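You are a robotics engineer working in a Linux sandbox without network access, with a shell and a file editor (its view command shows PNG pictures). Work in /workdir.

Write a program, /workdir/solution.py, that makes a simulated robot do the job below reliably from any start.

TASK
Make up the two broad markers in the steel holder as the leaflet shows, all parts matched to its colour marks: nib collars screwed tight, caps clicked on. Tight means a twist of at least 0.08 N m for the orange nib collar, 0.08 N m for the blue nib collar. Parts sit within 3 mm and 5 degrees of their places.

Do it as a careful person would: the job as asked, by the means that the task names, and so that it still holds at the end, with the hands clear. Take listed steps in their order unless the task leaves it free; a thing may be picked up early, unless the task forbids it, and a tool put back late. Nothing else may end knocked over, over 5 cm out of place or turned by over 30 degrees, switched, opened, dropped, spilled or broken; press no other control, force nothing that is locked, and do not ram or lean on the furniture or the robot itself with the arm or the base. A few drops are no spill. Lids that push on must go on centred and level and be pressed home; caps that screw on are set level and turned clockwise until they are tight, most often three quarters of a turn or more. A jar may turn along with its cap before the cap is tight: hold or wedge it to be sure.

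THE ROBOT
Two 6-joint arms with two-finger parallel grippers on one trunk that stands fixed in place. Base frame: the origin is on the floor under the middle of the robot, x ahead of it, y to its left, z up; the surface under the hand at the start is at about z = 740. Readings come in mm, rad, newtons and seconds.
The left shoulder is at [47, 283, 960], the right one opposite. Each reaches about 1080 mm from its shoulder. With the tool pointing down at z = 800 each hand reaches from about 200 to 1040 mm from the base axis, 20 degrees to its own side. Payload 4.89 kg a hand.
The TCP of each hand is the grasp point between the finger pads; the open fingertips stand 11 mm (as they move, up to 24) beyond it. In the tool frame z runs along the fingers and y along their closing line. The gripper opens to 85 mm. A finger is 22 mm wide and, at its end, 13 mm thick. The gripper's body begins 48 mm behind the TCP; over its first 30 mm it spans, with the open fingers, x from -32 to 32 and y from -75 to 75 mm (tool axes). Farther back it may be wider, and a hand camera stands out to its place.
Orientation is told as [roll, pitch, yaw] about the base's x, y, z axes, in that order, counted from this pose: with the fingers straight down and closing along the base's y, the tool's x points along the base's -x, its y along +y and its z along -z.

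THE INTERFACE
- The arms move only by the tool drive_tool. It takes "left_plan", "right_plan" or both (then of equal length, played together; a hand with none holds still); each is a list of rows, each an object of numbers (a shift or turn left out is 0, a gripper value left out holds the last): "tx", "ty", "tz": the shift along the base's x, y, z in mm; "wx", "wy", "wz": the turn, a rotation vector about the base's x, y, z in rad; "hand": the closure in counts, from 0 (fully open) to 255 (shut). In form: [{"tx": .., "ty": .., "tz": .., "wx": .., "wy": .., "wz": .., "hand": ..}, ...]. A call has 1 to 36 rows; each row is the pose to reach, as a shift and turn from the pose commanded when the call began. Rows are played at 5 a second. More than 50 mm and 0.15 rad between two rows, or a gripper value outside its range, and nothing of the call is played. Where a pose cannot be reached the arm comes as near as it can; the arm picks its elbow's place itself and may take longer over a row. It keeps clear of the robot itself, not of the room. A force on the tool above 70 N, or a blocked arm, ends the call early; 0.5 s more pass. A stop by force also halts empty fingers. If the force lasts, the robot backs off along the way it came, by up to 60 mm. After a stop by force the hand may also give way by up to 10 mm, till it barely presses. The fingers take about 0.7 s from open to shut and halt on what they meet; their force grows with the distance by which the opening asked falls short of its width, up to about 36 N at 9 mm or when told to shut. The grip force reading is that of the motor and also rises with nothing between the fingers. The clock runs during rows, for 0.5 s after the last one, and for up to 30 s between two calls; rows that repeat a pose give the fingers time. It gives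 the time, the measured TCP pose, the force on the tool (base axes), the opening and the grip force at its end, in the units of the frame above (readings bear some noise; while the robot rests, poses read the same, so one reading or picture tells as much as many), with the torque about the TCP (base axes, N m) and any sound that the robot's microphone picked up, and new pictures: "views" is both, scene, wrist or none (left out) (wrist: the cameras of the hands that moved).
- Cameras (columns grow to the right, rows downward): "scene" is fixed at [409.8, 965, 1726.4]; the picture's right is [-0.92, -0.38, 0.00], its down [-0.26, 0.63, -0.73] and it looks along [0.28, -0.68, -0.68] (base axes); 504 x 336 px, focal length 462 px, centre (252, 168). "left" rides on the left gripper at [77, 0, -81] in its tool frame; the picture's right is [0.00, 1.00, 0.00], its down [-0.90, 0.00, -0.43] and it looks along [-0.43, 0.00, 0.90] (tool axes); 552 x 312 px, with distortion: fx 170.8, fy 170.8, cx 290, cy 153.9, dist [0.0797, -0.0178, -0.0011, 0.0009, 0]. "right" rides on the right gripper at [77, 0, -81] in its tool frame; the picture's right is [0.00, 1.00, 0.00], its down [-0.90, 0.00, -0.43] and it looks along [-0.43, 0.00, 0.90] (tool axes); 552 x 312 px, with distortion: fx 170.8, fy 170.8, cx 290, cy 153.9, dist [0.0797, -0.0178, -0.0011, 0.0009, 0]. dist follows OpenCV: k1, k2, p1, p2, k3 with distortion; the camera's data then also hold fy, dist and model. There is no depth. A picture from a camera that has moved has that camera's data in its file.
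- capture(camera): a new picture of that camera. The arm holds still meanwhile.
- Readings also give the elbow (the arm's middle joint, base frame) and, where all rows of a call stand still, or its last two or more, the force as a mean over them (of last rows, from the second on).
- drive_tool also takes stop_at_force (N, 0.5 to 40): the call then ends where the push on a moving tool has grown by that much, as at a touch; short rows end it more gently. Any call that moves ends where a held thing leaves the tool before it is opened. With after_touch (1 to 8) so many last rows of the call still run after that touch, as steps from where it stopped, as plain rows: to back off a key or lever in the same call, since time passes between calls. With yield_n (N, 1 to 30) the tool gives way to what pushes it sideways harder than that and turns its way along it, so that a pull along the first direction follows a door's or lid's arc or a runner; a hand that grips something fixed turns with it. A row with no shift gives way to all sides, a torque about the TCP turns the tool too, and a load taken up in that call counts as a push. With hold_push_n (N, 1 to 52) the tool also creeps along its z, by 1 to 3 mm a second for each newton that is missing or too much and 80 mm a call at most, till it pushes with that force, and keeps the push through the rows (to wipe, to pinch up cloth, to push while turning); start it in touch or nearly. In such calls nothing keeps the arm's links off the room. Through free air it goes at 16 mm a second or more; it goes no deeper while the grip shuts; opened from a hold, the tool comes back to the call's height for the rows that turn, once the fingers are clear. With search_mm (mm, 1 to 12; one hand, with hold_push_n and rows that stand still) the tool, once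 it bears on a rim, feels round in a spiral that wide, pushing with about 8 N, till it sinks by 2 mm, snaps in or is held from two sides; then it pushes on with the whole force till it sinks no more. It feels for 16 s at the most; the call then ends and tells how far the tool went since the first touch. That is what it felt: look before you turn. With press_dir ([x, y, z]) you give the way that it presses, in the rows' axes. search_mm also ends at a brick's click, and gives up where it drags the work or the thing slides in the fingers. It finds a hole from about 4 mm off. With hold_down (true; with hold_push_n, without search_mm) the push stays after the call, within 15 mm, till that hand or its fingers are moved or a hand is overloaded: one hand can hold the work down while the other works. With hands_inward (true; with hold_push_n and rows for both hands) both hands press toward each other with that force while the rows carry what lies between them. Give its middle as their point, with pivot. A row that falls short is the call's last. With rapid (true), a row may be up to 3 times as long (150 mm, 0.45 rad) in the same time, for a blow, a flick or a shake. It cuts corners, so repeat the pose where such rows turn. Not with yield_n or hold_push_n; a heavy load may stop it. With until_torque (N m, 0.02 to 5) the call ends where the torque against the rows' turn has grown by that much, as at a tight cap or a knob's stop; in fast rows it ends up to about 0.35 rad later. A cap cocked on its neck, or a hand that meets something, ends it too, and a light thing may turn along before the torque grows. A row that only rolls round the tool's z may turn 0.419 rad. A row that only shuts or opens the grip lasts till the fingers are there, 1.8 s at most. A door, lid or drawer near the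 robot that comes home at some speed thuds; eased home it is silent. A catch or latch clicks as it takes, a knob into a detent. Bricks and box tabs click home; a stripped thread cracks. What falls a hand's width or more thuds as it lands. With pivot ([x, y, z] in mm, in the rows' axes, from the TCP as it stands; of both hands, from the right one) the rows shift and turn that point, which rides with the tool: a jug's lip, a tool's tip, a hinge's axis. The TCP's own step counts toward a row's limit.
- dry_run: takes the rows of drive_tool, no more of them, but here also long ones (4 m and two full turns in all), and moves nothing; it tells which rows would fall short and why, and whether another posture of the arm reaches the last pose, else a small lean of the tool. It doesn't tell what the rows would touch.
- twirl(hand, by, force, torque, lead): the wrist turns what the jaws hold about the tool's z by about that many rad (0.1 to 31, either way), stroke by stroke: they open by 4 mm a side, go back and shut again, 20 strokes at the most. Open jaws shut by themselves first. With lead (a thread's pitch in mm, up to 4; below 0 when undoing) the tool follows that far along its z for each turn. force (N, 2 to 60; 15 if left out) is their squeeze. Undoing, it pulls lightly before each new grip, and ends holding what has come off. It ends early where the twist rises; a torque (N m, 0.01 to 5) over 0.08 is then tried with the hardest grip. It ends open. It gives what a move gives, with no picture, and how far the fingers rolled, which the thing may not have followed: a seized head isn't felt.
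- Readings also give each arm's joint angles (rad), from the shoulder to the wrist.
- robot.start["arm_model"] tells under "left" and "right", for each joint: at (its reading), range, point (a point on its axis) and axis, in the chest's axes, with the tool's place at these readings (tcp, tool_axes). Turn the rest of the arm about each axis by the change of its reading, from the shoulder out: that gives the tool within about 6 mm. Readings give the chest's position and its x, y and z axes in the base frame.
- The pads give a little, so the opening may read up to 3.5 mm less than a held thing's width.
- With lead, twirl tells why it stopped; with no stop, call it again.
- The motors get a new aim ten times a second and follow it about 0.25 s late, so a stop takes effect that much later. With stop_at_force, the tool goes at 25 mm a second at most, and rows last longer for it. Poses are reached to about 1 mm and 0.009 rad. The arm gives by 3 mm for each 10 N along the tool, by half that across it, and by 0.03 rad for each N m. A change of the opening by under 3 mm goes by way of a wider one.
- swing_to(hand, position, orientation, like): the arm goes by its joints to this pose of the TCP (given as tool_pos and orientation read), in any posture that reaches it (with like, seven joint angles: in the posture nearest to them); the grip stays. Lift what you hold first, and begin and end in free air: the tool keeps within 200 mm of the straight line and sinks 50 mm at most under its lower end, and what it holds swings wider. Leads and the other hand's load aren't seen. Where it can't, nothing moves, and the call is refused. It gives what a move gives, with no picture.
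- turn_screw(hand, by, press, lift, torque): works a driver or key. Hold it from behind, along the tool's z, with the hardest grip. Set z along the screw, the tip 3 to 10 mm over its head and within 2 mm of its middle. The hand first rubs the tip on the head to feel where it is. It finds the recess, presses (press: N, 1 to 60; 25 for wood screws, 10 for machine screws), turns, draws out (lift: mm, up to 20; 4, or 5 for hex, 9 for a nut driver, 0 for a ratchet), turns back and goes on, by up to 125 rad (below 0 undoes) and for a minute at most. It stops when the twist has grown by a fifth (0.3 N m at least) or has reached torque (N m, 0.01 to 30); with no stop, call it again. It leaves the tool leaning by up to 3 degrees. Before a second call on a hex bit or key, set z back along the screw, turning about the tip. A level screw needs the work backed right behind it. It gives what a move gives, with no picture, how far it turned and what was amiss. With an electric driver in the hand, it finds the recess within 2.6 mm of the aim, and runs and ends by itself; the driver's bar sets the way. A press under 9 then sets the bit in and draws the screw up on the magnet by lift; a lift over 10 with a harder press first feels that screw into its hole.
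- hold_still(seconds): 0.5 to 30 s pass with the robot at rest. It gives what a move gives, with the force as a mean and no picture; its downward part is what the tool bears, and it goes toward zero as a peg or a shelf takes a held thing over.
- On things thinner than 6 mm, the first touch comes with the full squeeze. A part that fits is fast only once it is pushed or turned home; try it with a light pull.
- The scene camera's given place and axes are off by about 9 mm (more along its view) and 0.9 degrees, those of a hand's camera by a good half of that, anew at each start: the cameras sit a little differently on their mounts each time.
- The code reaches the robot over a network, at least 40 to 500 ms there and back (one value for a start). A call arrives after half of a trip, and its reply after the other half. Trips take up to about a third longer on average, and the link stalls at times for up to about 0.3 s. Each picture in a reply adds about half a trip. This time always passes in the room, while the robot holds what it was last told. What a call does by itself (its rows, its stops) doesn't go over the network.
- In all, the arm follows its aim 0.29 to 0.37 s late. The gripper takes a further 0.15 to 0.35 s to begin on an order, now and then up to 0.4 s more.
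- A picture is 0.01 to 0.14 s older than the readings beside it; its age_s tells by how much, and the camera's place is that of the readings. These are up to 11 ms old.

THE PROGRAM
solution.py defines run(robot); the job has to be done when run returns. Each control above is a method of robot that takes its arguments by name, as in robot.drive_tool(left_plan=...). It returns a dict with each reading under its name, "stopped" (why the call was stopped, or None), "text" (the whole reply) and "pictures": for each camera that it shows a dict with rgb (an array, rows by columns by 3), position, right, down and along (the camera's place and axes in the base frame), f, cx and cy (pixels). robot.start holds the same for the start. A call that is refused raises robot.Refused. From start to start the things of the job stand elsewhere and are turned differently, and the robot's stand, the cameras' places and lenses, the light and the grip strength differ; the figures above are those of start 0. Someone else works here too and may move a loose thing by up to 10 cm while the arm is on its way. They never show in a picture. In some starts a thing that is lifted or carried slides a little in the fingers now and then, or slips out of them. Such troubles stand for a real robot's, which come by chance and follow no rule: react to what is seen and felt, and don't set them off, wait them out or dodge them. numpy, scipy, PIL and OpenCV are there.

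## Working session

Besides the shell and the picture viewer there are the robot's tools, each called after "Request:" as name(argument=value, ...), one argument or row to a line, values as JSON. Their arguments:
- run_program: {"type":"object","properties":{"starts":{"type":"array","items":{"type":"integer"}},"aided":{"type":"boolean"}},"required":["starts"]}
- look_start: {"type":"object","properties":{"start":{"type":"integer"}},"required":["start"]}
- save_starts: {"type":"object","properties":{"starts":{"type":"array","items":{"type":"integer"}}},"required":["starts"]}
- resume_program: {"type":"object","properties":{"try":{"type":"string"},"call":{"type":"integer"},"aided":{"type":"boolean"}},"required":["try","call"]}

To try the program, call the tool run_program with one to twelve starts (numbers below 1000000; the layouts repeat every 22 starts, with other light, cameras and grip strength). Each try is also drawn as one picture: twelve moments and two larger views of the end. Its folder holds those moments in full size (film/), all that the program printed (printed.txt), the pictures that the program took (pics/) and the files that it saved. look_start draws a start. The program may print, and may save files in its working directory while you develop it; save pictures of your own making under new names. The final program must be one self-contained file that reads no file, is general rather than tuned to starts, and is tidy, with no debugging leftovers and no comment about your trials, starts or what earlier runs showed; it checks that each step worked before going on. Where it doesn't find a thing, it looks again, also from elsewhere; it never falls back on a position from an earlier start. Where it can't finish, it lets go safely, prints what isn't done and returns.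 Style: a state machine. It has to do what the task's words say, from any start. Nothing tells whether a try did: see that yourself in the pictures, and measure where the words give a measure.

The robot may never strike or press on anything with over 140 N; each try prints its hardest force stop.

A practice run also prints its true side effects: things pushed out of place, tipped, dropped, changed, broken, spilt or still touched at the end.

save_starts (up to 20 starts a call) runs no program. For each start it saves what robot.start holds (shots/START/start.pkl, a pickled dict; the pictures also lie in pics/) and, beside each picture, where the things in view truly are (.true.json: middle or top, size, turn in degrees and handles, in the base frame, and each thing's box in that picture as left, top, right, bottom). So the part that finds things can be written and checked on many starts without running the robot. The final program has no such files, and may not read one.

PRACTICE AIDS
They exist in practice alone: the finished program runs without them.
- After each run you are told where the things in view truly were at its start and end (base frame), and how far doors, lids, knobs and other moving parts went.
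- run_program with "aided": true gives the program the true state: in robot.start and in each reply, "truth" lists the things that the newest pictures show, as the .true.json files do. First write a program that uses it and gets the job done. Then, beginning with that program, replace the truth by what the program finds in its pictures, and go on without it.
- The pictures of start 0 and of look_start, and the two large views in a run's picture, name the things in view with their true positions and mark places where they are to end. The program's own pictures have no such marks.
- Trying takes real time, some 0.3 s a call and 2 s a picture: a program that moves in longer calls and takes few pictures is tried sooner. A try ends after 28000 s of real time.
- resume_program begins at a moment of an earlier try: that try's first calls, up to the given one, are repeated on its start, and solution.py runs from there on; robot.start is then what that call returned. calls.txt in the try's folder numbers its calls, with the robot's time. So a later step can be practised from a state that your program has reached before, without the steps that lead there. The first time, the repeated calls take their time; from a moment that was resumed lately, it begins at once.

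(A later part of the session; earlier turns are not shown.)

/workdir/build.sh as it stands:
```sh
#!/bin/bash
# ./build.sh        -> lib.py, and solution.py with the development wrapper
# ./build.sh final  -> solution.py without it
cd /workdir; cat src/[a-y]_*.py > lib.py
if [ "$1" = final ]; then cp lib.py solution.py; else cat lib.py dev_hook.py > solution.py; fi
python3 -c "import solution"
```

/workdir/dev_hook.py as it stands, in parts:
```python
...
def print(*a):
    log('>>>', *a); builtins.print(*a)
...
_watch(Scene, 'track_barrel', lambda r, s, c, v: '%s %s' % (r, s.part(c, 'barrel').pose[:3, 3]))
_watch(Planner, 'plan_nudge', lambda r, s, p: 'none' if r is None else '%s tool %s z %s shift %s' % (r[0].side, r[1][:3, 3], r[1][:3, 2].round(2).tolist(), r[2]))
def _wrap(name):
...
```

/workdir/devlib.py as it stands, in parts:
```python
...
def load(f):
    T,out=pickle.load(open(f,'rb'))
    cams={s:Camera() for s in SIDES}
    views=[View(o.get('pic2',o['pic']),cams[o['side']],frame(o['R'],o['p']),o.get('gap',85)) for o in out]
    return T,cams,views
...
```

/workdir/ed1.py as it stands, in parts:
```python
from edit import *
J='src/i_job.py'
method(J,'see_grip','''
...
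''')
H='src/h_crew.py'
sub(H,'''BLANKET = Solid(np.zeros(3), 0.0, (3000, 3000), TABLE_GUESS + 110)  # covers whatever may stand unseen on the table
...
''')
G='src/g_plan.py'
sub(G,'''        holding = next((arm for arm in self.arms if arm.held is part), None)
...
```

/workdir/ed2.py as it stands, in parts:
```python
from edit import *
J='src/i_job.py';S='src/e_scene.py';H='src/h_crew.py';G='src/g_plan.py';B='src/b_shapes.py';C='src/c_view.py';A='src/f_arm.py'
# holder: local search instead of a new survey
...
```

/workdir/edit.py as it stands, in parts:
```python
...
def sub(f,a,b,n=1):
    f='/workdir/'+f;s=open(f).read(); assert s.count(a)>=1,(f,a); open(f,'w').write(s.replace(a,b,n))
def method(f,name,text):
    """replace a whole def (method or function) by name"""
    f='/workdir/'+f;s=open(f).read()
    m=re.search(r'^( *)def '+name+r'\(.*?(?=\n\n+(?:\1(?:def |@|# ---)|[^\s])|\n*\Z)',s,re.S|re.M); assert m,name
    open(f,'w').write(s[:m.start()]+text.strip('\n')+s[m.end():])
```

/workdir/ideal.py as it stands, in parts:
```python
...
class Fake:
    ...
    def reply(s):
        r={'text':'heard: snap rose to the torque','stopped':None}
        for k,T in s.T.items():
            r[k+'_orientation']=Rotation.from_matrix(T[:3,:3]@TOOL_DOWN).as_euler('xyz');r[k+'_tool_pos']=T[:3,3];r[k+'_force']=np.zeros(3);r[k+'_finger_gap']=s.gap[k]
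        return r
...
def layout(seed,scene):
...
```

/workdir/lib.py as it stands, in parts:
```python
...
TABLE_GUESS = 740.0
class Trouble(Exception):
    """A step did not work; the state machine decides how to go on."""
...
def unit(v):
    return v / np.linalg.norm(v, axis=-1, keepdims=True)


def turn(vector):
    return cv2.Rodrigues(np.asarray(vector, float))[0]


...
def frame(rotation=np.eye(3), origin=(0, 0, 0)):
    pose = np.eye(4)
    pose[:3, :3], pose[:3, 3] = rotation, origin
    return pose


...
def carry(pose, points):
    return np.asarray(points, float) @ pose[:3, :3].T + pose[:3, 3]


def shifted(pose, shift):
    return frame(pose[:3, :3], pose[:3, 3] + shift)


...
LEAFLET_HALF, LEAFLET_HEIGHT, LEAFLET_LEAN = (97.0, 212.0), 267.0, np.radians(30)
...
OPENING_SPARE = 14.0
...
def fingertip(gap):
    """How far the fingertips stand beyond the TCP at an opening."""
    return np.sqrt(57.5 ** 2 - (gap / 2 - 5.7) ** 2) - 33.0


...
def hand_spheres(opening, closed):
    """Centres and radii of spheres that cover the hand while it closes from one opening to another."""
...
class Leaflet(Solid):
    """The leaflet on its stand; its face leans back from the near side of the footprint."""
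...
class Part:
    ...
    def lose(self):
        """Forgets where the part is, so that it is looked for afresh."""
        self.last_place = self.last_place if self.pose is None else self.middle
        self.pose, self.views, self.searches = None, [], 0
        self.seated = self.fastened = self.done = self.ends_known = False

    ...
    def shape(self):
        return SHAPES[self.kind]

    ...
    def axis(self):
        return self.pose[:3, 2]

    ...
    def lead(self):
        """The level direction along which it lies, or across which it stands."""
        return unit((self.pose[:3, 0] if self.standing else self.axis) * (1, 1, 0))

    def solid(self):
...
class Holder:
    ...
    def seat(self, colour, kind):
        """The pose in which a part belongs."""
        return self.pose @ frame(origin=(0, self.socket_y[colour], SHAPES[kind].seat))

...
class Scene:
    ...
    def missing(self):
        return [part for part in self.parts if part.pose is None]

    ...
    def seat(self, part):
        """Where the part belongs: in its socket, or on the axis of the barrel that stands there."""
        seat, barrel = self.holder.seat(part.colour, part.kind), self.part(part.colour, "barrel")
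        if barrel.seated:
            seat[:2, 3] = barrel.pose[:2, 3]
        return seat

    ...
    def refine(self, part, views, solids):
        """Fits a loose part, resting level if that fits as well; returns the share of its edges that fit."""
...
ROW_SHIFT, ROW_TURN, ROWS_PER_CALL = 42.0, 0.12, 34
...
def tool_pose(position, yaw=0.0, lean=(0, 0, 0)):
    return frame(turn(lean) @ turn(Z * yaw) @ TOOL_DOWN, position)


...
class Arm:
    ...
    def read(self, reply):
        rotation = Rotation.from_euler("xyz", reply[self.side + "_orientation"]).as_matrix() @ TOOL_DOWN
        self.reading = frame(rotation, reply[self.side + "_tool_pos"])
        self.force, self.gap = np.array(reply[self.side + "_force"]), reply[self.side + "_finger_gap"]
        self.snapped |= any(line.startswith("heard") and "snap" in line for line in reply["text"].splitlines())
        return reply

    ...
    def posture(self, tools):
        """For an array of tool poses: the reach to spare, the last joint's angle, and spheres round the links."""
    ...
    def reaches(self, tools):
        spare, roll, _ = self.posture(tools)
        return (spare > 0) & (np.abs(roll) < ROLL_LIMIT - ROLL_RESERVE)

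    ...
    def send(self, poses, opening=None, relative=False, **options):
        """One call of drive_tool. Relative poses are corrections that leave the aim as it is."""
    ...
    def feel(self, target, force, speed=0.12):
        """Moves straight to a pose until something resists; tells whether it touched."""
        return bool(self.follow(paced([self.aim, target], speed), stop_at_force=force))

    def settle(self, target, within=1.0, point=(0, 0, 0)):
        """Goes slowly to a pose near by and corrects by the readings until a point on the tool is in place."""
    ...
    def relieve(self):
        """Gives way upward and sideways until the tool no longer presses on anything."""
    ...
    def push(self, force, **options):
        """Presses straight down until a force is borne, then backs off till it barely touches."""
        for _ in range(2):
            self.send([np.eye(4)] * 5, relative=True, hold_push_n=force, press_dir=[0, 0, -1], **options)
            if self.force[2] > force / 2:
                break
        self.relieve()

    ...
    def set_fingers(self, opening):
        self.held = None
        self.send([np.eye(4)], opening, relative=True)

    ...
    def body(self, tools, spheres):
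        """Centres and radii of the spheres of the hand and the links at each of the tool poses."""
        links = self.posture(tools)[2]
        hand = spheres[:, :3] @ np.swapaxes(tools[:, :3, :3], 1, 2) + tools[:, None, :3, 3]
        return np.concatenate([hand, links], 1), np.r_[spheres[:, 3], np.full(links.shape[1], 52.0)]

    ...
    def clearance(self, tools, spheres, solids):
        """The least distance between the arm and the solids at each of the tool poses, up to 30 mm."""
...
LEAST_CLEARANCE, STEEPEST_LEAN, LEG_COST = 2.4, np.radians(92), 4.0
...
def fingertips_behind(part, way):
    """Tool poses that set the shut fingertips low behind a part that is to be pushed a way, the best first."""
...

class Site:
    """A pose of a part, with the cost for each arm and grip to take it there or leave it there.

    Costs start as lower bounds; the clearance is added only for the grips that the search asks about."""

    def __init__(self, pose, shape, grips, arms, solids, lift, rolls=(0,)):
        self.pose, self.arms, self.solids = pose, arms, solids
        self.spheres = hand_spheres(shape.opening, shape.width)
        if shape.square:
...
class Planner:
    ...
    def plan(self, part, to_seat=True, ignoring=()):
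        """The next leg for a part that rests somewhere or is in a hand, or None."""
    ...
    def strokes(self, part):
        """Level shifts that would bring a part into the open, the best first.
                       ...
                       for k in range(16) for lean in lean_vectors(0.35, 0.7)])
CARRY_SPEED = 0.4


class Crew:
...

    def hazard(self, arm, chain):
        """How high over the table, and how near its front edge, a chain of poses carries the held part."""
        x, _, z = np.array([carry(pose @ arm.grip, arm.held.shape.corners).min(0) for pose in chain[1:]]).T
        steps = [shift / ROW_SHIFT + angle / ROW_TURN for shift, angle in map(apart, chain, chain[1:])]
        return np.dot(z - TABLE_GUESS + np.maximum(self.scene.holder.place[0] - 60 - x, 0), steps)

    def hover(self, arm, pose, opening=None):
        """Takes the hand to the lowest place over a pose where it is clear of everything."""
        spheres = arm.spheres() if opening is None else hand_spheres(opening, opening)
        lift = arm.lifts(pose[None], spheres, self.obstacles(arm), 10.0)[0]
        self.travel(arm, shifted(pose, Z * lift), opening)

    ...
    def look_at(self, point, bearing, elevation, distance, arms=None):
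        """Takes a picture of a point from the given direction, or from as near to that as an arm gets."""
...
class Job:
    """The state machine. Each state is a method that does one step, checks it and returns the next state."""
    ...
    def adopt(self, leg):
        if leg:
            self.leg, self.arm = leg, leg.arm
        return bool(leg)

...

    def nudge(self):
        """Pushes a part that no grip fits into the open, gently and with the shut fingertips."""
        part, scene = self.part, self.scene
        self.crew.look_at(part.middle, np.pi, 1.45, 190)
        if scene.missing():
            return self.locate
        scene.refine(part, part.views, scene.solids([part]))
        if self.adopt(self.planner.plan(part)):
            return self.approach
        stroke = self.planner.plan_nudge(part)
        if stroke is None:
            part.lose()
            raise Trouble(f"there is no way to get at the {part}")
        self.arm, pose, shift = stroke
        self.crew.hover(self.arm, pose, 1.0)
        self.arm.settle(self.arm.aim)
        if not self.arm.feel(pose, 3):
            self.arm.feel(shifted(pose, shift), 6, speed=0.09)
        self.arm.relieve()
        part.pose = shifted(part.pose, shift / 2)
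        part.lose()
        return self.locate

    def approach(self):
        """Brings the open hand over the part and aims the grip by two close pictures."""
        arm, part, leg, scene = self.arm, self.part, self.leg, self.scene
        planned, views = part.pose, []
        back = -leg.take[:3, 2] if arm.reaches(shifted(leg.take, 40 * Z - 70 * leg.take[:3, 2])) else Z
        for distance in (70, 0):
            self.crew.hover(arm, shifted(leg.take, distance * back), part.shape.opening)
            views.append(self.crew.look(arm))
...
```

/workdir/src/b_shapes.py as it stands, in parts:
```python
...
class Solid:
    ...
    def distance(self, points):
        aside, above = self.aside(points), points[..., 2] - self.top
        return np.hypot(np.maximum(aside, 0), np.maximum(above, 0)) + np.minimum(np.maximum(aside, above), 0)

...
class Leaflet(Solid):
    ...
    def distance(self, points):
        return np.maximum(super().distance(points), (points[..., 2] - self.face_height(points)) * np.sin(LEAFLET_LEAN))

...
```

```bash
cd /workdir && cat inject3.py; python3 - <<'E'
import pickle
rec=pickle.load(open('/workdir/runs/028_start127/rec.pkl','rb'))
rec=[r for r in rec if not isinstance(r,str)]
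for k in (53,58,59): print(k,rec[k]['stopped'])
E
sed -n 1,22p src/b_shapes.py; cat t31.py | head -50
```

```text
# ================================================================ fault injection (development only): drops near the holder
_ONCE = set()
def _once(key):
    if key in _ONCE: return False
    _ONCE.add(key); log('   !!! INJECT', key); return True
def _patch(cls, name):
    old = getattr(cls, name)
    def deco(f):
        def new(*a, **k): return f(old, *a, **k)
        new.__name__ = name
        setattr(cls, name, new)
    return deco
_G = []
def _rng(job):
    if not _G: _G.append(np.random.default_rng(int(abs(job.robot.start['left_tool_pos'][0] * 1000 + job.robot.start['right_tool_pos'][1] * 10))))
    return _G[0]
@_patch(Job, 'transfer')
def _(old, job):
    g, part, arm = _rng(job), job.part, job.arm
    key = 'drop ' + str(part)
    if (part.kind == 'collar' or str(part) in ('blue cap', 'blue cartridge')) and key not in _ONCE:
        for k in range(60):
            spot = carry(job.scene.holder.pose, (g.uniform(55, 80), g.uniform(-45, 45), -20))
            pose = shifted(arm.aim, spot - carry(arm.aim @ arm.grip, part.shape.middle))
            a = g.uniform(0, 6.283)
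            pose = turned(pose, (0.8 if part.kind != 'cartridge' else 0) * np.array([np.cos(a), np.sin(a), 0]), spot)
            if arm.reaches(shifted(pose, Z * 140)) and arm.reaches(pose): break
        _once(key)
        job.crew.hover(arm, pose)
        held = arm.held
        arm.set_fingers(part.shape.opening)
        if arm.reaches(shifted(arm.aim, Z * 50)): arm.move([shifted(arm.aim, Z * 50)], speed=0.4)
        arm.gap = 0
        arm.held = held
        raise Trouble('injected drop')
    return old(job)
53 None
58 stopped in row 5 (left hand): it sank and bears again, or is held from two sides; the commanded pose is now the measured one
59 None


# ---------------------------------------------------------------- shapes

HOLDER_TOP_HALF, BEVEL_DEPTH = (30.05, 72.9), 0.4
SOCKET_SPACING, SOCKET_HALF = 80.1, 16.77
MARK_X, MARK_HALF = -23.52, (4.14, 15.96)
BOARD_LEVEL, TABLE_LEVEL = -36.0, -44.0
BLOCK_X, BLOCK_LEVEL, SLOT_Y, SLOT_LEVEL = 115.0, -10.0, 32.0, -34.0
LEAFLET_HALF, LEAFLET_HEIGHT, LEAFLET_LEAN = (97.0, 212.0), 267.0, np.radians(30)
LEAFLET_PRINT = {"orange": [(-90, 69), (51, 116), (51, 100), (58, 40), (117, 129), (69, 204)],
                 "blue": [(-164, 69), (0, 109), (0, 93), (6, 33), (157, 128), (35, 199)]}
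OUTLINE_INSET = 0.4  # the colour seems to end this far inside a part's surface
OPENING_SPARE = 14.0
MOUNT_SPREAD = np.array([4.0, 4.0, 7.0, 0.007, 0.007, 0.007])


def fingertip(gap):
    """How far the fingertips stand beyond the TCP at an opening."""
    return np.sqrt(57.5 ** 2 - (gap / 2 - 5.7) ** 2) - 33.0


import sys; a=sys.argv[1:]; sys.argv=['x','0','0']
from ideal import *
import lib
def scene(hx,hy,xy,yaw,blue_on):
    rb=Fake();job=Job(rb);rb.job=job;s=job.scene
    for a in job.crew.arms: a.bias=np.eye(4);a.aim=a.pose;rb.T[a.side]=a.pose
    layout(0,s);s.holder.place=np.array([hx,hy,784.,0]);s.leaflet=None
    p=s.parts[4]
    for q in s.parts[:4]+[s.parts[5]]*blue_on: q.pose=s.seat(q);q.seated=True
    for k,q in enumerate(s.parts[5+blue_on:]): q.pose=frame(origin=(650,-400+60*k,740))
    R=turn(Z*yaw)@turn(Y*np.radians(111));p.pose=frame(R,np.r_[hx+xy[0],hy+xy[1],0]-R@p.shape.middle);p.pose=shifted(p.pose,Z*(748.4-carry(p.pose,p.shape.corners)[:,2].min()))
    return job,s,p
for hx in (726,776):
  for y in (50,10,-30):
    job,s,p=scene(hx,75,(62,y),1.4,1);p.failures=1
    t=time.process_time();r=job.planner.plan_nudge(p);print(hx,y,r and (r[0].side,r[1][:3,3]-s.holder.place[:3],r[1][:3,2].round(2).tolist(),r[2]),'%.0fs'%(time.process_time()-t),flush=True)
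```

```bash
cd /workdir && cat > ed20.py <<'E'
from edit import *
sub('src/f_arm.py','''            self.send([np.eye(4)] * 5, relative=True, hold_push_n=force, press_dir=[0, 0, -1], **options)
            if self.force[2] > force / 2:
''','''            reply = self.send([np.eye(4)] * 5, relative=True, hold_push_n=force, press_dir=[0, 0, -1], **options)
            if reply["stopped"] or self.force[2] > force / 2:
''')
method('src/h_crew.py','hazard','''
    def hazard(self, arm, chain):
        """How high a chain of poses carries the held part, and how near the table's front edge or the leaflet."""
        x, _, z = np.array([carry(pose @ arm.grip, arm.held.shape.corners).min(0) for pose in chain[1:]]).T
        steps = [shift / ROW_SHIFT + angle / ROW_TURN for shift, angle in map(apart, chain, chain[1:])]
        ahead = x - self.scene.holder.place[0]
        return np.dot(z - TABLE_GUESS + np.abs(ahead - np.clip(ahead, *SAFE_STRIP)), steps)
''')
sub('src/h_crew.py','''CARRY_SPEED = 0.4
''','''CARRY_SPEED, SAFE_STRIP = 0.4, (-60, 120)  # the strip runs across the table, before and behind the holder
''')
sub('src/g_plan.py','''class Site:''','''def fingertips_astride(part):
    """Tool poses that set the open fingers at the two ends of a lying part, the most upright first."""
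    yaw, poses = np.arctan2(part.lead[1], part.lead[0]), []
    for size, sign, quarter in itertools.product(np.arange(6) * 0.16, (1, -1), (1, 3)):
        depth = (part.shape.width / 2 - 4 - 11 * np.sin(size)) / np.cos(size)
        pads = tool_pose(part.middle, yaw + quarter * np.pi / 2, sign * size * part.lead)
        poses.append(pads @ frame(origin=(depth - fingertip(part.shape.height)) * Z))
    return poses


class Site:''')
method('src/g_plan.py','plan_nudge','''
    def plan_nudge(self, part, pinching):
        """An arm, a pose of its fingers astride or behind the part, and the shift that frees the part; or None."""
        solids, length = self.scene.solids([part]), part.shape.height
        spheres = hand_spheres(length + OPENING_SPARE, length) if pinching else hand_spheres(0, 0)
        for shift in self.strokes(part):
            steps = [70 * Z, *np.linspace(0 * Z, shift, 6)]
            tools = fingertips_astride(part) if pinching else fingertips_behind(part, unit(shift))
            for tool, arm in itertools.product(tools, self.arms):
                way = np.array([shifted(tool, step) for step in steps])
                checks = ((way[1:2], solids), (way[1:2], [part.solid()]), (way, solids))
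                clear = (arm.clearance(poses, spheres, near).min() > LEAST_CLEARANCE for poses, near in checks)
                if arm.reaches(way).all() and all(clear):
                    return arm, tool, shift
        return None
''')
method('src/i_job.py','nudge','''
    def nudge(self):
        """Slides a part that no grip fits into the open: a lying cap held by its ends, else pushed by the fingertips."""
        part, scene = self.part, self.scene
        self.crew.look_at(part.middle, np.pi, 1.45, 190)
        if scene.missing():
            return self.locate
        scene.refine(part, part.views, scene.solids([part]))
        if self.adopt(self.planner.plan(part)):
            return self.approach
        pinch = part.kind == "cap" and abs(part.axis[2]) < 0.3 and self.planner.plan_nudge(part, pinching=True)
        stroke = pinch or self.planner.plan_nudge(part, pinching=False)
        if stroke is None:
            part.lose()
            raise Trouble(f"there is no way to get at the {part}")
        self.arm, pose, shift = stroke
        opening = part.shape.height + OPENING_SPARE if pinch else 1.0
        self.crew.hover(self.arm, pose, opening)
        self.arm.settle(self.arm.aim)
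        if not self.arm.feel(pose, 3):
            if pinch:
                self.arm.set_fingers(part.shape.height - 4)
            self.arm.feel(shifted(pose, shift), 6, speed=0.09)
            if pinch:
                self.arm.set_fingers(opening)
        self.arm.relieve()
        part.pose = shifted(part.pose, shift / 2)
        part.lose()
        return self.locate
''')
sub('dev_hook.py',"'plan_nudge', lambda r, s, p: 'none' if r is None else '%s tool","'plan_nudge', lambda r, s, p, pinching: 'none' if r is None else 'pinch ' * pinching + '%s tool")
E
python3 ed20.py && ./build.sh && awk 'length>120' lib.py; cat > t35.py <<'E'
import sys; a=sys.argv[1:]; sys.argv=['x','0','0']
from ideal import *
import lib
def scene(hx,hy,xy,yaw,z):
    rb=Fake();job=Job(rb);rb.job=job;s=job.scene
    for a in job.crew.arms: a.bias=np.eye(4);a.aim=a.pose;rb.T[a.side]=a.pose
    layout(0,s);s.holder.place=np.array([hx,hy,784.,0]);s.leaflet=Leaflet(np.array([hx+266+97,hy,740.]),0.,LEAFLET_HALF,740+LEAFLET_HEIGHT)
    p=s.parts[7]
    for q in s.parts[:7]: q.pose=s.seat(q);q.seated=True
    R=turn(Z*yaw)@turn(Y*np.pi/2);p.pose=frame(R,np.r_[hx+xy[0],hy+xy[1],z]-R@p.shape.middle)
    return job,s,p
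for hx,hy in ((726,75),(776,25),(776,-75)):
  for xy,z in (((250,70),755.2),((250,-20),755.2),((250,-150),755.2),((55,0),763.2),((82,20),763.2),((147,0),763.2),((-55,10),763.2)):
    job,s,p=scene(hx,hy,xy,1.55,z);p.failures=1
    t=time.process_time();leg=job.planner.plan(p);r=job.planner.plan_nudge(p,True);print(hx,hy,xy,'grip' if leg else '-',r and (r[0].side,(r[1][:3,3]-s.holder.place[:3]).round(),r[1][:3,2].round(2).tolist(),r[2].round()),'%.0fs'%(time.process_time()-t),flush=True)
E
python3 t35.py
```

```text
        """Slides a part that no grip fits into the open: a lying cap held by its ends, else pushed by the fingertips."""
726 75 (250, 70) - ('left', array([245.,  70., -14.]), [0.31, -0.01, -0.95], array([-28., -28.,   0.])) 6s
726 75 (250, -20) - ('left', array([245., -20., -14.]), [0.31, -0.01, -0.95], array([-28., -28.,   0.])) 6s
726 75 (250, -150) - ('right', array([ 245., -150.,  -14.]), [0.31, -0.01, -0.95], array([  -0., -130.,    0.])) 6s
726 75 (55, 0) - ('left', array([60., -0., -6.]), [-0.31, 0.01, -0.95], array([ 0., 40.,  0.])) 14s
726 75 (82, 20) - None 23s
726 75 (147, 0) - ('left', array([147.,   0.,  -9.]), [0.0, 0.0, -1.0], array([40.,  0.,  0.])) 10s
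726 75 (-55, 10) - ('left', array([-60.,  10.,  -6.]), [0.31, -0.01, -0.95], array([  0., 130.,   0.])) 14s
776 25 (250, 70) - None 5s
776 25 (250, -20) - None 5s
776 25 (250, -150) - ('right', array([ 242., -150.,  -14.]), [0.46, -0.01, -0.89], array([  -0., -130.,    0.])) 5s
776 25 (55, 0) - None 16s
776 25 (82, 20) - None 19s
776 25 (147, 0) - None 15s
776 25 (-55, 10) - ('left', array([-60.,  10.,  -6.]), [0.31, -0.01, -0.95], array([  0., 130.,   0.])) 15s
776 -75 (250, 70) - None 3s
776 -75 (250, -20) - None 7s
776 -75 (250, -150) - ('right', array([ 245., -150.,  -14.]), [0.31, -0.01, -0.95], array([  -0., -130.,    0.])) 5s
776 -75 (55, 0) - None 17s
776 -75 (82, 20) - None 18s
776 -75 (147, 0) - None 11s
776 -75 (-55, 10) - ('left', array([-60.,  10.,  -6.]), [0.31, -0.01, -0.95], array([  0., 130.,   0.])) 13s
```

```bash
cd /workdir && sed -i '/^for hx,hy in/,$d' t35.py && cat > t36.py <<'E'
exec(open('t35.py').read())
for hx,hy,xy,z in ((776,25,(250,70),755.2),(776,25,(250,-20),755.2),(776,25,(147,0),763.2),(726,75,(82,20),763.2)):
    job,s,p=scene(hx,hy,xy,1.55,z)
    solids=s.solids([p]);sp=hand_spheres(51,37);print(hx,hy,xy)
    for t in fingertips_astride(p)[2:]:
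        row=[]
        for arm in job.crew.arms:
            spare,roll,_=arm.posture(np.array([t,shifted(t,70*Z)]))
            c=[arm.clearance(t[None],sp,[q])[0] for q in solids]
            row.append('%s spare %4.0f %4.0f roll %4.1f clear %5.1f@%d'%(arm.side[0],*spare,roll[0],min(c),np.argmin(c)))
        if min(c)>-12: print('  z',t[:3,2].round(2).tolist(),'x',t[0,0].round(1),*row, 'part %.1f'%arm.clearance(t[None],sp,[p.solid()])[0])
print(len(solids))
E
python3 t36.py
```

```text
776 25 (250, 70)
  z [0.0, 0.0, -1.0] x -1.0 l spare  -99 -105 roll -0.2 clear   4.2@0 r spare -175 -181 roll  0.4 clear   4.2@0 part 7.0
  z [-0.16, 0.0, -0.99] x -1.0 l spare -140 -147 roll -0.2 clear -10.4@12 r spare -213 -219 roll  0.4 clear -10.4@12 part 7.0
  z [0.16, -0.0, -0.99] x 1.0 l spare  -60  -65 roll  3.0 clear  -8.5@12 r spare -140 -145 roll -2.7 clear  -8.5@12 part 7.0
  z [0.16, -0.0, -0.99] x -1.0 l spare  -60  -65 roll -0.2 clear   4.2@0 r spare -140 -145 roll  0.4 clear   4.2@0 part 7.0
  z [0.31, -0.01, -0.95] x 0.9 l spare  -25  -28 roll  3.0 clear   4.2@0 r spare -107 -111 roll -2.7 clear   4.2@0 part 7.0
  z [0.31, -0.01, -0.95] x -0.9 l spare  -25  -28 roll -0.2 clear   4.2@0 r spare -107 -111 roll  0.4 clear   4.2@0 part 7.0
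776 25 (250, -20)
  z [0.0, 0.0, -1.0] x -1.0 l spare -131 -137 roll -0.3 clear   4.2@0 r spare -135 -141 roll  0.3 clear   4.2@0 part 7.0
  z [-0.16, 0.0, -0.99] x -1.0 l spare -171 -178 roll -0.2 clear -10.4@12 r spare -174 -181 roll  0.3 clear -10.4@12 part 7.0
  z [0.16, -0.0, -0.99] x 1.0 l spare  -94  -99 roll  2.9 clear  -8.5@12 r spare  -98 -104 roll -2.8 clear  -8.5@12 part 7.0
  z [0.16, -0.0, -0.99] x -1.0 l spare  -94  -99 roll -0.3 clear   4.2@0 r spare  -98 -104 roll  0.3 clear   4.2@0 part 7.0
  z [0.31, -0.01, -0.95] x 0.9 l spare  -59  -63 roll  2.9 clear   4.2@0 r spare  -65  -69 roll -2.8 clear   4.2@0 part 7.0
  z [0.31, -0.01, -0.95] x -0.9 l spare  -59  -63 roll -0.3 clear   4.2@0 r spare  -65  -69 roll  0.3 clear   4.2@0 part 7.0
776 25 (147, 0)
  z [0.0, 0.0, -1.0] x 1.0 l spare  -28  -36 roll  2.9 clear   3.2@4 r spare  -51  -58 roll -2.8 clear   3.2@4 part 7.0
  z [0.0, 0.0, -1.0] x -1.0 l spare  -28  -36 roll -0.3 clear   3.2@4 r spare  -51  -58 roll  0.4 clear   3.2@4 part 7.0
  z [-0.16, 0.0, -0.99] x 1.0 l spare  -68  -77 roll  2.9 clear   1.9@4 r spare  -89  -97 roll -2.8 clear   1.9@4 part 7.0
  z [-0.16, 0.0, -0.99] x -1.0 l spare  -68  -77 roll -0.3 clear   1.9@4 r spare  -89  -97 roll  0.3 clear   1.9@4 part 7.0
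  z [0.16, -0.0, -0.99] x 1.0 l spare    9    2 roll  2.9 clear   1.4@4 r spare  -15  -21 roll -2.8 clear   1.4@4 part 7.0
  z [0.16, -0.0, -0.99] x -1.0 l spare    9    2 roll -0.3 clear   1.4@4 r spare  -15  -21 roll  0.4 clear   1.4@4 part 7.0
  z [-0.31, 0.01, -0.95] x 0.9 l spare -110 -119 roll  2.9 clear   1.3@4 r spare -129 -137 roll -2.8 clear   1.3@4 part 7.0
  z [-0.31, 0.01, -0.95] x -0.9 l spare -110 -119 roll -0.2 clear   1.3@4 r spare -129 -137 roll  0.3 clear   1.3@4 part 7.0
  z [0.31, -0.01, -0.95] x 0.9 l spare   43   38 roll  2.9 clear  -0.6@4 r spare   18   13 roll -2.8 clear  -0.6@4 part 7.0
  z [0.31, -0.01, -0.95] x -0.9 l spare   43   38 roll -0.3 clear  -3.9@5 r spare   18   13 roll  0.4 clear  -3.9@5 part 7.0
  z [-0.46, 0.01, -0.89] x 0.9 l spare -152 -160 roll  2.9 clear   1.4@4 r spare -169 -177 roll -2.9 clear   1.4@4 part 7.0
  z [-0.46, 0.01, -0.89] x -0.9 l spare -152 -160 roll -0.2 clear   1.4@4 r spare -169 -177 roll  0.3 clear   1.4@4 part 7.0
  z [0.46, -0.01, -0.89] x 0.9 l spare   72   70 roll  2.9 clear  -5.8@10 r spare   46   43 roll -2.8 clear  -5.8@10 part 7.0
  z [0.46, -0.01, -0.89] x -0.9 l spare   72   70 roll -0.3 clear  -6.6@5 r spare   46   43 roll  0.4 clear  -6.6@5 part 7.0
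  z [-0.6, 0.01, -0.8] x 0.8 l spare -193 -201 roll  3.0 clear  -5.1@12 r spare -209 -217 roll -2.9 clear  -5.1@12 part 7.0
  z [-0.6, 0.01, -0.8] x -0.8 l spare -193 -201 roll -0.2 clear   2.1@4 r spare -209 -217 roll  0.3 clear   2.1@4 part 7.0
726 75 (82, 20)
  z [0.0, 0.0, -1.0] x 1.0 l spare  106   97 roll  2.9 clear  -1.8@9 r spare   13    5 roll -2.7 clear  -1.8@9 part 7.0
  z [-0.16, 0.0, -0.99] x 1.0 l spare   66   56 roll  2.9 clear   2.4@4 r spare  -23  -32 roll -2.7 clear   2.4@4 part 7.0
  z [-0.31, 0.01, -0.95] x 0.9 l spare   24   14 roll  2.9 clear   0.4@4 r spare  -60  -69 roll -2.7 clear   0.4@4 part 7.0
  z [-0.31, 0.01, -0.95] x -0.9 l spare   24   14 roll -0.2 clear  -4.6@9 r spare  -60  -69 roll  0.4 clear  -4.6@9 part 7.0
  z [-0.46, 0.01, -0.89] x 0.9 l spare  -19  -28 roll  3.0 clear  -1.5@4 r spare  -98 -107 roll -2.8 clear  -1.5@4 part 7.0
  z [-0.46, 0.01, -0.89] x -0.9 l spare  -19  -28 roll -0.2 clear  -1.5@4 r spare  -98 -107 roll  0.4 clear  -1.5@4 part 7.0
  z [-0.6, 0.01, -0.8] x 0.8 l spare  -60  -69 roll  3.0 clear  -3.2@4 r spare -136 -144 roll -2.8 clear  -3.2@4 part 7.0
  z [-0.6, 0.01, -0.8] x -0.8 l spare  -60  -69 roll -0.2 clear  -3.2@4 r spare -136 -144 roll  0.3 clear  -3.2@4 part 7.0
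  z [-0.72, 0.01, -0.7] x 0.7 l spare -100 -107 roll  3.0 clear  -4.7@4 r spare -173 -179 roll -2.9 clear  -4.7@4 part 7.0
  z [-0.72, 0.01, -0.7] x -0.7 l spare -100 -107 roll -0.1 clear  -4.7@4 r spare -173 -179 roll  0.3 clear  -4.7@4 part 7.0
13
```

```bash
cd /workdir && cat > t36.py <<'E'
exec(open('t35.py').read())
for hx,hy,xy,z in ((776,25,(250,70),755.2),(776,25,(250,-20),755.2),(776,-75,(250,70),755.2)):
    job,s,p=scene(hx,hy,xy,1.55,z)
    solids=s.solids([p]);sp=hand_spheres(51,37);print(hx,hy,xy)
    for size in (0.4,0.46,0.52,0.58,0.64,0.72,0.8):
      for quarter in (1,3):
        t=tool_pose(p.middle,1.55+quarter*np.pi/2,-size*p.lead)@frame(origin=(5-fingertip(37))*Z)
        row=[]
        for arm in job.crew.arms:
            spare,roll,links=arm.posture(np.array([t,shifted(t,70*Z)]))
            c=[arm.clearance(t[None],sp,[q])[0] for q in solids[2:]]
            q=solids[2+np.argmin(c)];cen,rad=arm.body(t[None],sp);k=(q.distance(cen[0])-rad).argmin()-len(sp)
            row.append('%s spare %4.0f %4.0f roll %4.1f clear %5.1f@%d sph %d'%(arm.side[0],*spare,roll[0],min(c),2+np.argmin(c),k))
        print('  z',t[:3,2].round(2).tolist(),'x',t[0,0].round(1),*row)
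print(links[0].round(), job.crew.arms[0].hand_length, job.crew.arms[0].wrist_length, job.crew.arms[0].offset)
E
python3 t36.py
```

```text
776 25 (250, 70)
  z [0.39, -0.01, -0.92] x 0.9 l spare   -8  -11 roll  3.0 clear  10.1@12 sph -383 r spare  -92  -95 roll -2.7 clear   4.9@11 sph 5
  z [0.39, -0.01, -0.92] x -0.9 l spare   -8  -11 roll -0.2 clear  10.1@12 sph -673 r spare  -92  -95 roll  0.4 clear   4.9@11 sph 5
  z [0.44, -0.01, -0.9] x 0.9 l spare    3    1 roll  3.0 clear   5.3@11 sph 5 r spare  -82  -84 roll -2.7 clear -11.5@11 sph 5
  z [0.44, -0.01, -0.9] x -0.9 l spare    3    1 roll -0.2 clear   5.3@11 sph 5 r spare  -82  -84 roll  0.4 clear -11.5@11 sph 5
  z [0.5, -0.01, -0.87] x 0.9 l spare   13   13 roll  3.0 clear  -4.3@11 sph 5 r spare  -73  -74 roll -2.8 clear -27.5@11 sph 5
  z [0.5, -0.01, -0.87] x -0.9 l spare   13   13 roll -0.2 clear  -4.3@11 sph 5 r spare  -73  -74 roll  0.4 clear -27.5@11 sph 5
  z [0.55, -0.01, -0.84] x 0.8 l spare   22   23 roll  3.0 clear  -9.5@11 sph 5 r spare  -65  -65 roll -2.8 clear -42.8@11 sph 5
  z [0.55, -0.01, -0.84] x -0.8 l spare   22   23 roll -0.2 clear  -9.5@11 sph 5 r spare  -65  -65 roll  0.4 clear -42.8@11 sph 5
  z [0.6, -0.01, -0.8] x 0.8 l spare   30   32 roll  3.0 clear -12.4@11 sph 4 r spare  -58  -57 roll -2.8 clear -54.5@11 sph 5
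  z [0.6, -0.01, -0.8] x -0.8 l spare   30   32 roll -0.2 clear -13.5@4 sph -13 r spare  -58  -57 roll  0.4 clear -54.5@11 sph 5
  z [0.66, -0.01, -0.75] x 0.8 l spare   39   42 roll  3.0 clear -15.9@9 sph 4 r spare  -51  -48 roll -2.8 clear -59.4@11 sph 4
  z [0.66, -0.01, -0.75] x -0.8 l spare   39   42 roll -0.2 clear -15.9@9 sph 4 r spare  -51  -48 roll  0.4 clear -59.4@11 sph 4
  z [0.72, -0.01, -0.7] x 0.7 l spare   45   51 roll  3.0 clear -16.5@9 sph 4 r spare  -45  -40 roll -2.8 clear -62.9@9 sph 4
  z [0.72, -0.01, -0.7] x -0.7 l spare   45   51 roll -0.1 clear -16.5@9 sph 4 r spare  -45  -40 roll  0.3 clear -62.9@9 sph 4
776 25 (250, -20)
  z [0.39, -0.01, -0.92] x 0.9 l spare  -43  -46 roll  2.9 clear   2.8@11 sph 5 r spare  -49  -52 roll -2.8 clear   9.1@10 sph 5
  z [0.39, -0.01, -0.92] x -0.9 l spare  -43  -46 roll -0.3 clear   2.8@11 sph 5 r spare  -49  -52 roll  0.3 clear   9.1@10 sph 5
  z [0.44, -0.01, -0.9] x 0.9 l spare  -33  -34 roll  2.9 clear -13.1@11 sph 5 r spare  -39  -41 roll -2.8 clear  -6.8@10 sph 5
  z [0.44, -0.01, -0.9] x -0.9 l spare  -33  -34 roll -0.3 clear -13.1@11 sph 5 r spare  -39  -41 roll  0.3 clear  -6.8@10 sph 5
  z [0.5, -0.01, -0.87] x 0.9 l spare  -23  -24 roll  2.9 clear -28.4@11 sph 5 r spare  -29  -30 roll -2.8 clear -22.3@10 sph 5
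  z [0.5, -0.01, -0.87] x -0.9 l spare  -23  -24 roll -0.3 clear -28.4@11 sph 5 r spare  -29  -30 roll  0.3 clear -22.3@10 sph 5
  z [0.55, -0.01, -0.84] x 0.8 l spare  -14  -14 roll  2.9 clear -41.7@11 sph 5 r spare  -21  -21 roll -2.8 clear -37.2@10 sph 5
  z [0.55, -0.01, -0.84] x -0.8 l spare  -14  -14 roll -0.3 clear -41.7@11 sph 5 r spare  -21  -21 roll  0.3 clear -37.2@10 sph 5
  z [0.6, -0.01, -0.8] x 0.8 l spare   -7   -5 roll  2.9 clear -42.7@9 sph 5 r spare  -14  -12 roll -2.8 clear -52.4@10 sph 5
  z [0.6, -0.01, -0.8] x -0.8 l spare   -7   -5 roll -0.2 clear -42.7@9 sph 5 r spare  -14  -12 roll  0.3 clear -52.4@10 sph 5
  z [0.66, -0.01, -0.75] x 0.8 l spare    2    5 roll  2.9 clear -37.6@9 sph 5 r spare   -6   -2 roll -2.9 clear -54.6@10 sph 4
  z [0.66, -0.01, -0.75] x -0.8 l spare    2    5 roll -0.2 clear -37.6@9 sph 5 r spare   -6   -2 roll  0.3 clear -54.6@10 sph 4
  z [0.72, -0.01, -0.7] x 0.7 l spare    8   13 roll  2.9 clear -38.2@5 sph 5 r spare    0    5 roll -2.9 clear -62.2@10 sph 4
  z [0.72, -0.01, -0.7] x -0.7 l spare    8   13 roll -0.2 clear -38.2@5 sph 5 r spare    0    5 roll  0.3 clear -62.2@10 sph 4
776 -75 (250, 70)
  z [0.39, -0.01, -0.92] x 0.9 l spare  -47  -50 roll  2.9 clear  10.1@12 sph -383 r spare  -45  -48 roll -2.8 clear   0.8@11 sph 5
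  z [0.39, -0.01, -0.92] x -0.9 l spare  -47  -50 roll -0.3 clear  10.1@12 sph -673 r spare  -45  -48 roll  0.3 clear   0.8@11 sph 5
  z [0.44, -0.01, -0.9] x 0.9 l spare  -37  -39 roll  2.9 clear  10.5@12 sph -383 r spare  -34  -36 roll -2.8 clear -15.2@11 sph 5
  z [0.44, -0.01, -0.9] x -0.9 l spare  -37  -39 roll -0.3 clear   9.5@4 sph -13 r spare  -34  -36 roll  0.3 clear -15.2@11 sph 5
  z [0.5, -0.01, -0.87] x 0.9 l spare  -27  -28 roll  2.9 clear   7.3@11 sph 5 r spare  -25  -26 roll -2.8 clear -30.2@11 sph 5
  z [0.5, -0.01, -0.87] x -0.9 l spare  -27  -28 roll -0.3 clear   1.9@4 sph -13 r spare  -25  -26 roll  0.3 clear -30.2@11 sph 5
  z [0.55, -0.01, -0.84] x 0.8 l spare  -19  -18 roll  2.9 clear   2.2@11 sph 5 r spare  -17  -16 roll -2.8 clear -44.8@11 sph 5
  z [0.55, -0.01, -0.84] x -0.8 l spare  -19  -18 roll -0.3 clear  -5.8@4 sph -13 r spare  -17  -16 roll  0.3 clear -44.8@11 sph 5
  z [0.6, -0.01, -0.8] x 0.8 l spare  -11   -9 roll  2.9 clear  -3.6@11 sph 4 r spare   -9   -8 roll -2.9 clear -60.0@11 sph 5
  z [0.6, -0.01, -0.8] x -0.8 l spare  -11   -9 roll -0.3 clear -13.5@4 sph -13 r spare   -9   -8 roll  0.3 clear -60.0@11 sph 5
  z [0.66, -0.01, -0.75] x 0.8 l spare   -3    1 roll  2.9 clear  -7.4@9 sph 4 r spare   -1    2 roll -2.9 clear -56.9@11 sph 4
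  z [0.66, -0.01, -0.75] x -0.8 l spare   -3    1 roll -0.2 clear -15.3@4 sph -13 r spare   -1    2 roll  0.3 clear -56.9@11 sph 4
  z [0.72, -0.01, -0.7] x 0.7 l spare    3    9 roll  2.9 clear -11.8@11 sph 3 r spare    5   10 roll -2.9 clear -56.0@9 sph 4
  z [0.72, -0.01, -0.7] x -0.7 l spare    3    9 roll -0.2 clear -15.3@4 sph -13 r spare    5   10 roll  0.3 clear -56.0@9 sph 4
[[ 890.   -2.  888.]
 [ 839.   -1.  936.]
 [ 811.   -1.  964.]
 [ 805.  -13.  902.]
 [ 772.  -25.  867.]
 [ 751.  -32.  846.]
 [ 794.  -88.  867.]
 [ 816. -151.  867.]
 [ 772. -167.  880.]
 [ 727. -183.  893.]
 [ 683. -199.  906.]
 [ 638. -215.  919.]
 [ 594. -230.  932.]] 242.0009400001504 99.94076857251922 -133.96626143459844
```

```bash
cd /workdir; ls; wc -l src/*.py solution.py; awk 'length>120{print FILENAME": "FNR": "length}' src/*.py; ls runs | tail -5
```

```text
base.py
build.sh
cal1.py
collect.py
data
dev_hook.py
devlib.py
drops.py
e1.py
e2.py
e3.py
e4.py
e5.py
e6.py
e7.py
ed1.py
ed10.py
ed11.py
ed12.py
ed13.py
ed14.py
ed15.py
ed16.py
ed17.py
ed18.py
ed19.py
ed2.py
ed20.py
ed3.py
ed4.py
ed5.py
ed6.py
ed7.py
ed8.py
ed9.py
edit.py
final_truth.py
fuzz.py
hs.py
ideal.py
inject.py
inject2.py
inject3.py
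kin.py
lg.sh
lib.py
lib0.py
margins.py
pics
replay.py
runs
sheet.py
shots
show_truth.py
solution.py
src
src_bak_ctx3
start0
stats.py
t1.py
t10.py
t11.py
t12.py
t13.py
t14.py
t15.py
t16.py
t17.py
t18.py
t19.py
t2.py
t20.py
t21.py
t22.py
t23.py
t24.py
t25.py
t26.py
t27.py
t28.py
t29.py
t3.py
t30.py
t31.py
t32.py
t33.py
t34.py
t35.py
t36.py
t4.py
t5.py
t6.py
t7.py
t8.py
t9.py
tmp
tr.py
   100 src/a_head.py
   212 src/b_shapes.py
   253 src/c_view.py
    94 src/d_fit.py
   286 src/e_scene.py
   285 src/f_arm.py
   242 src/g_plan.py
    90 src/h_crew.py
   469 src/i_job.py
  2119 solution.py
  4150 total
src/i_job.py: 166: 121
028_start129
028_start130
028_start131
028_start132
028_start133
```

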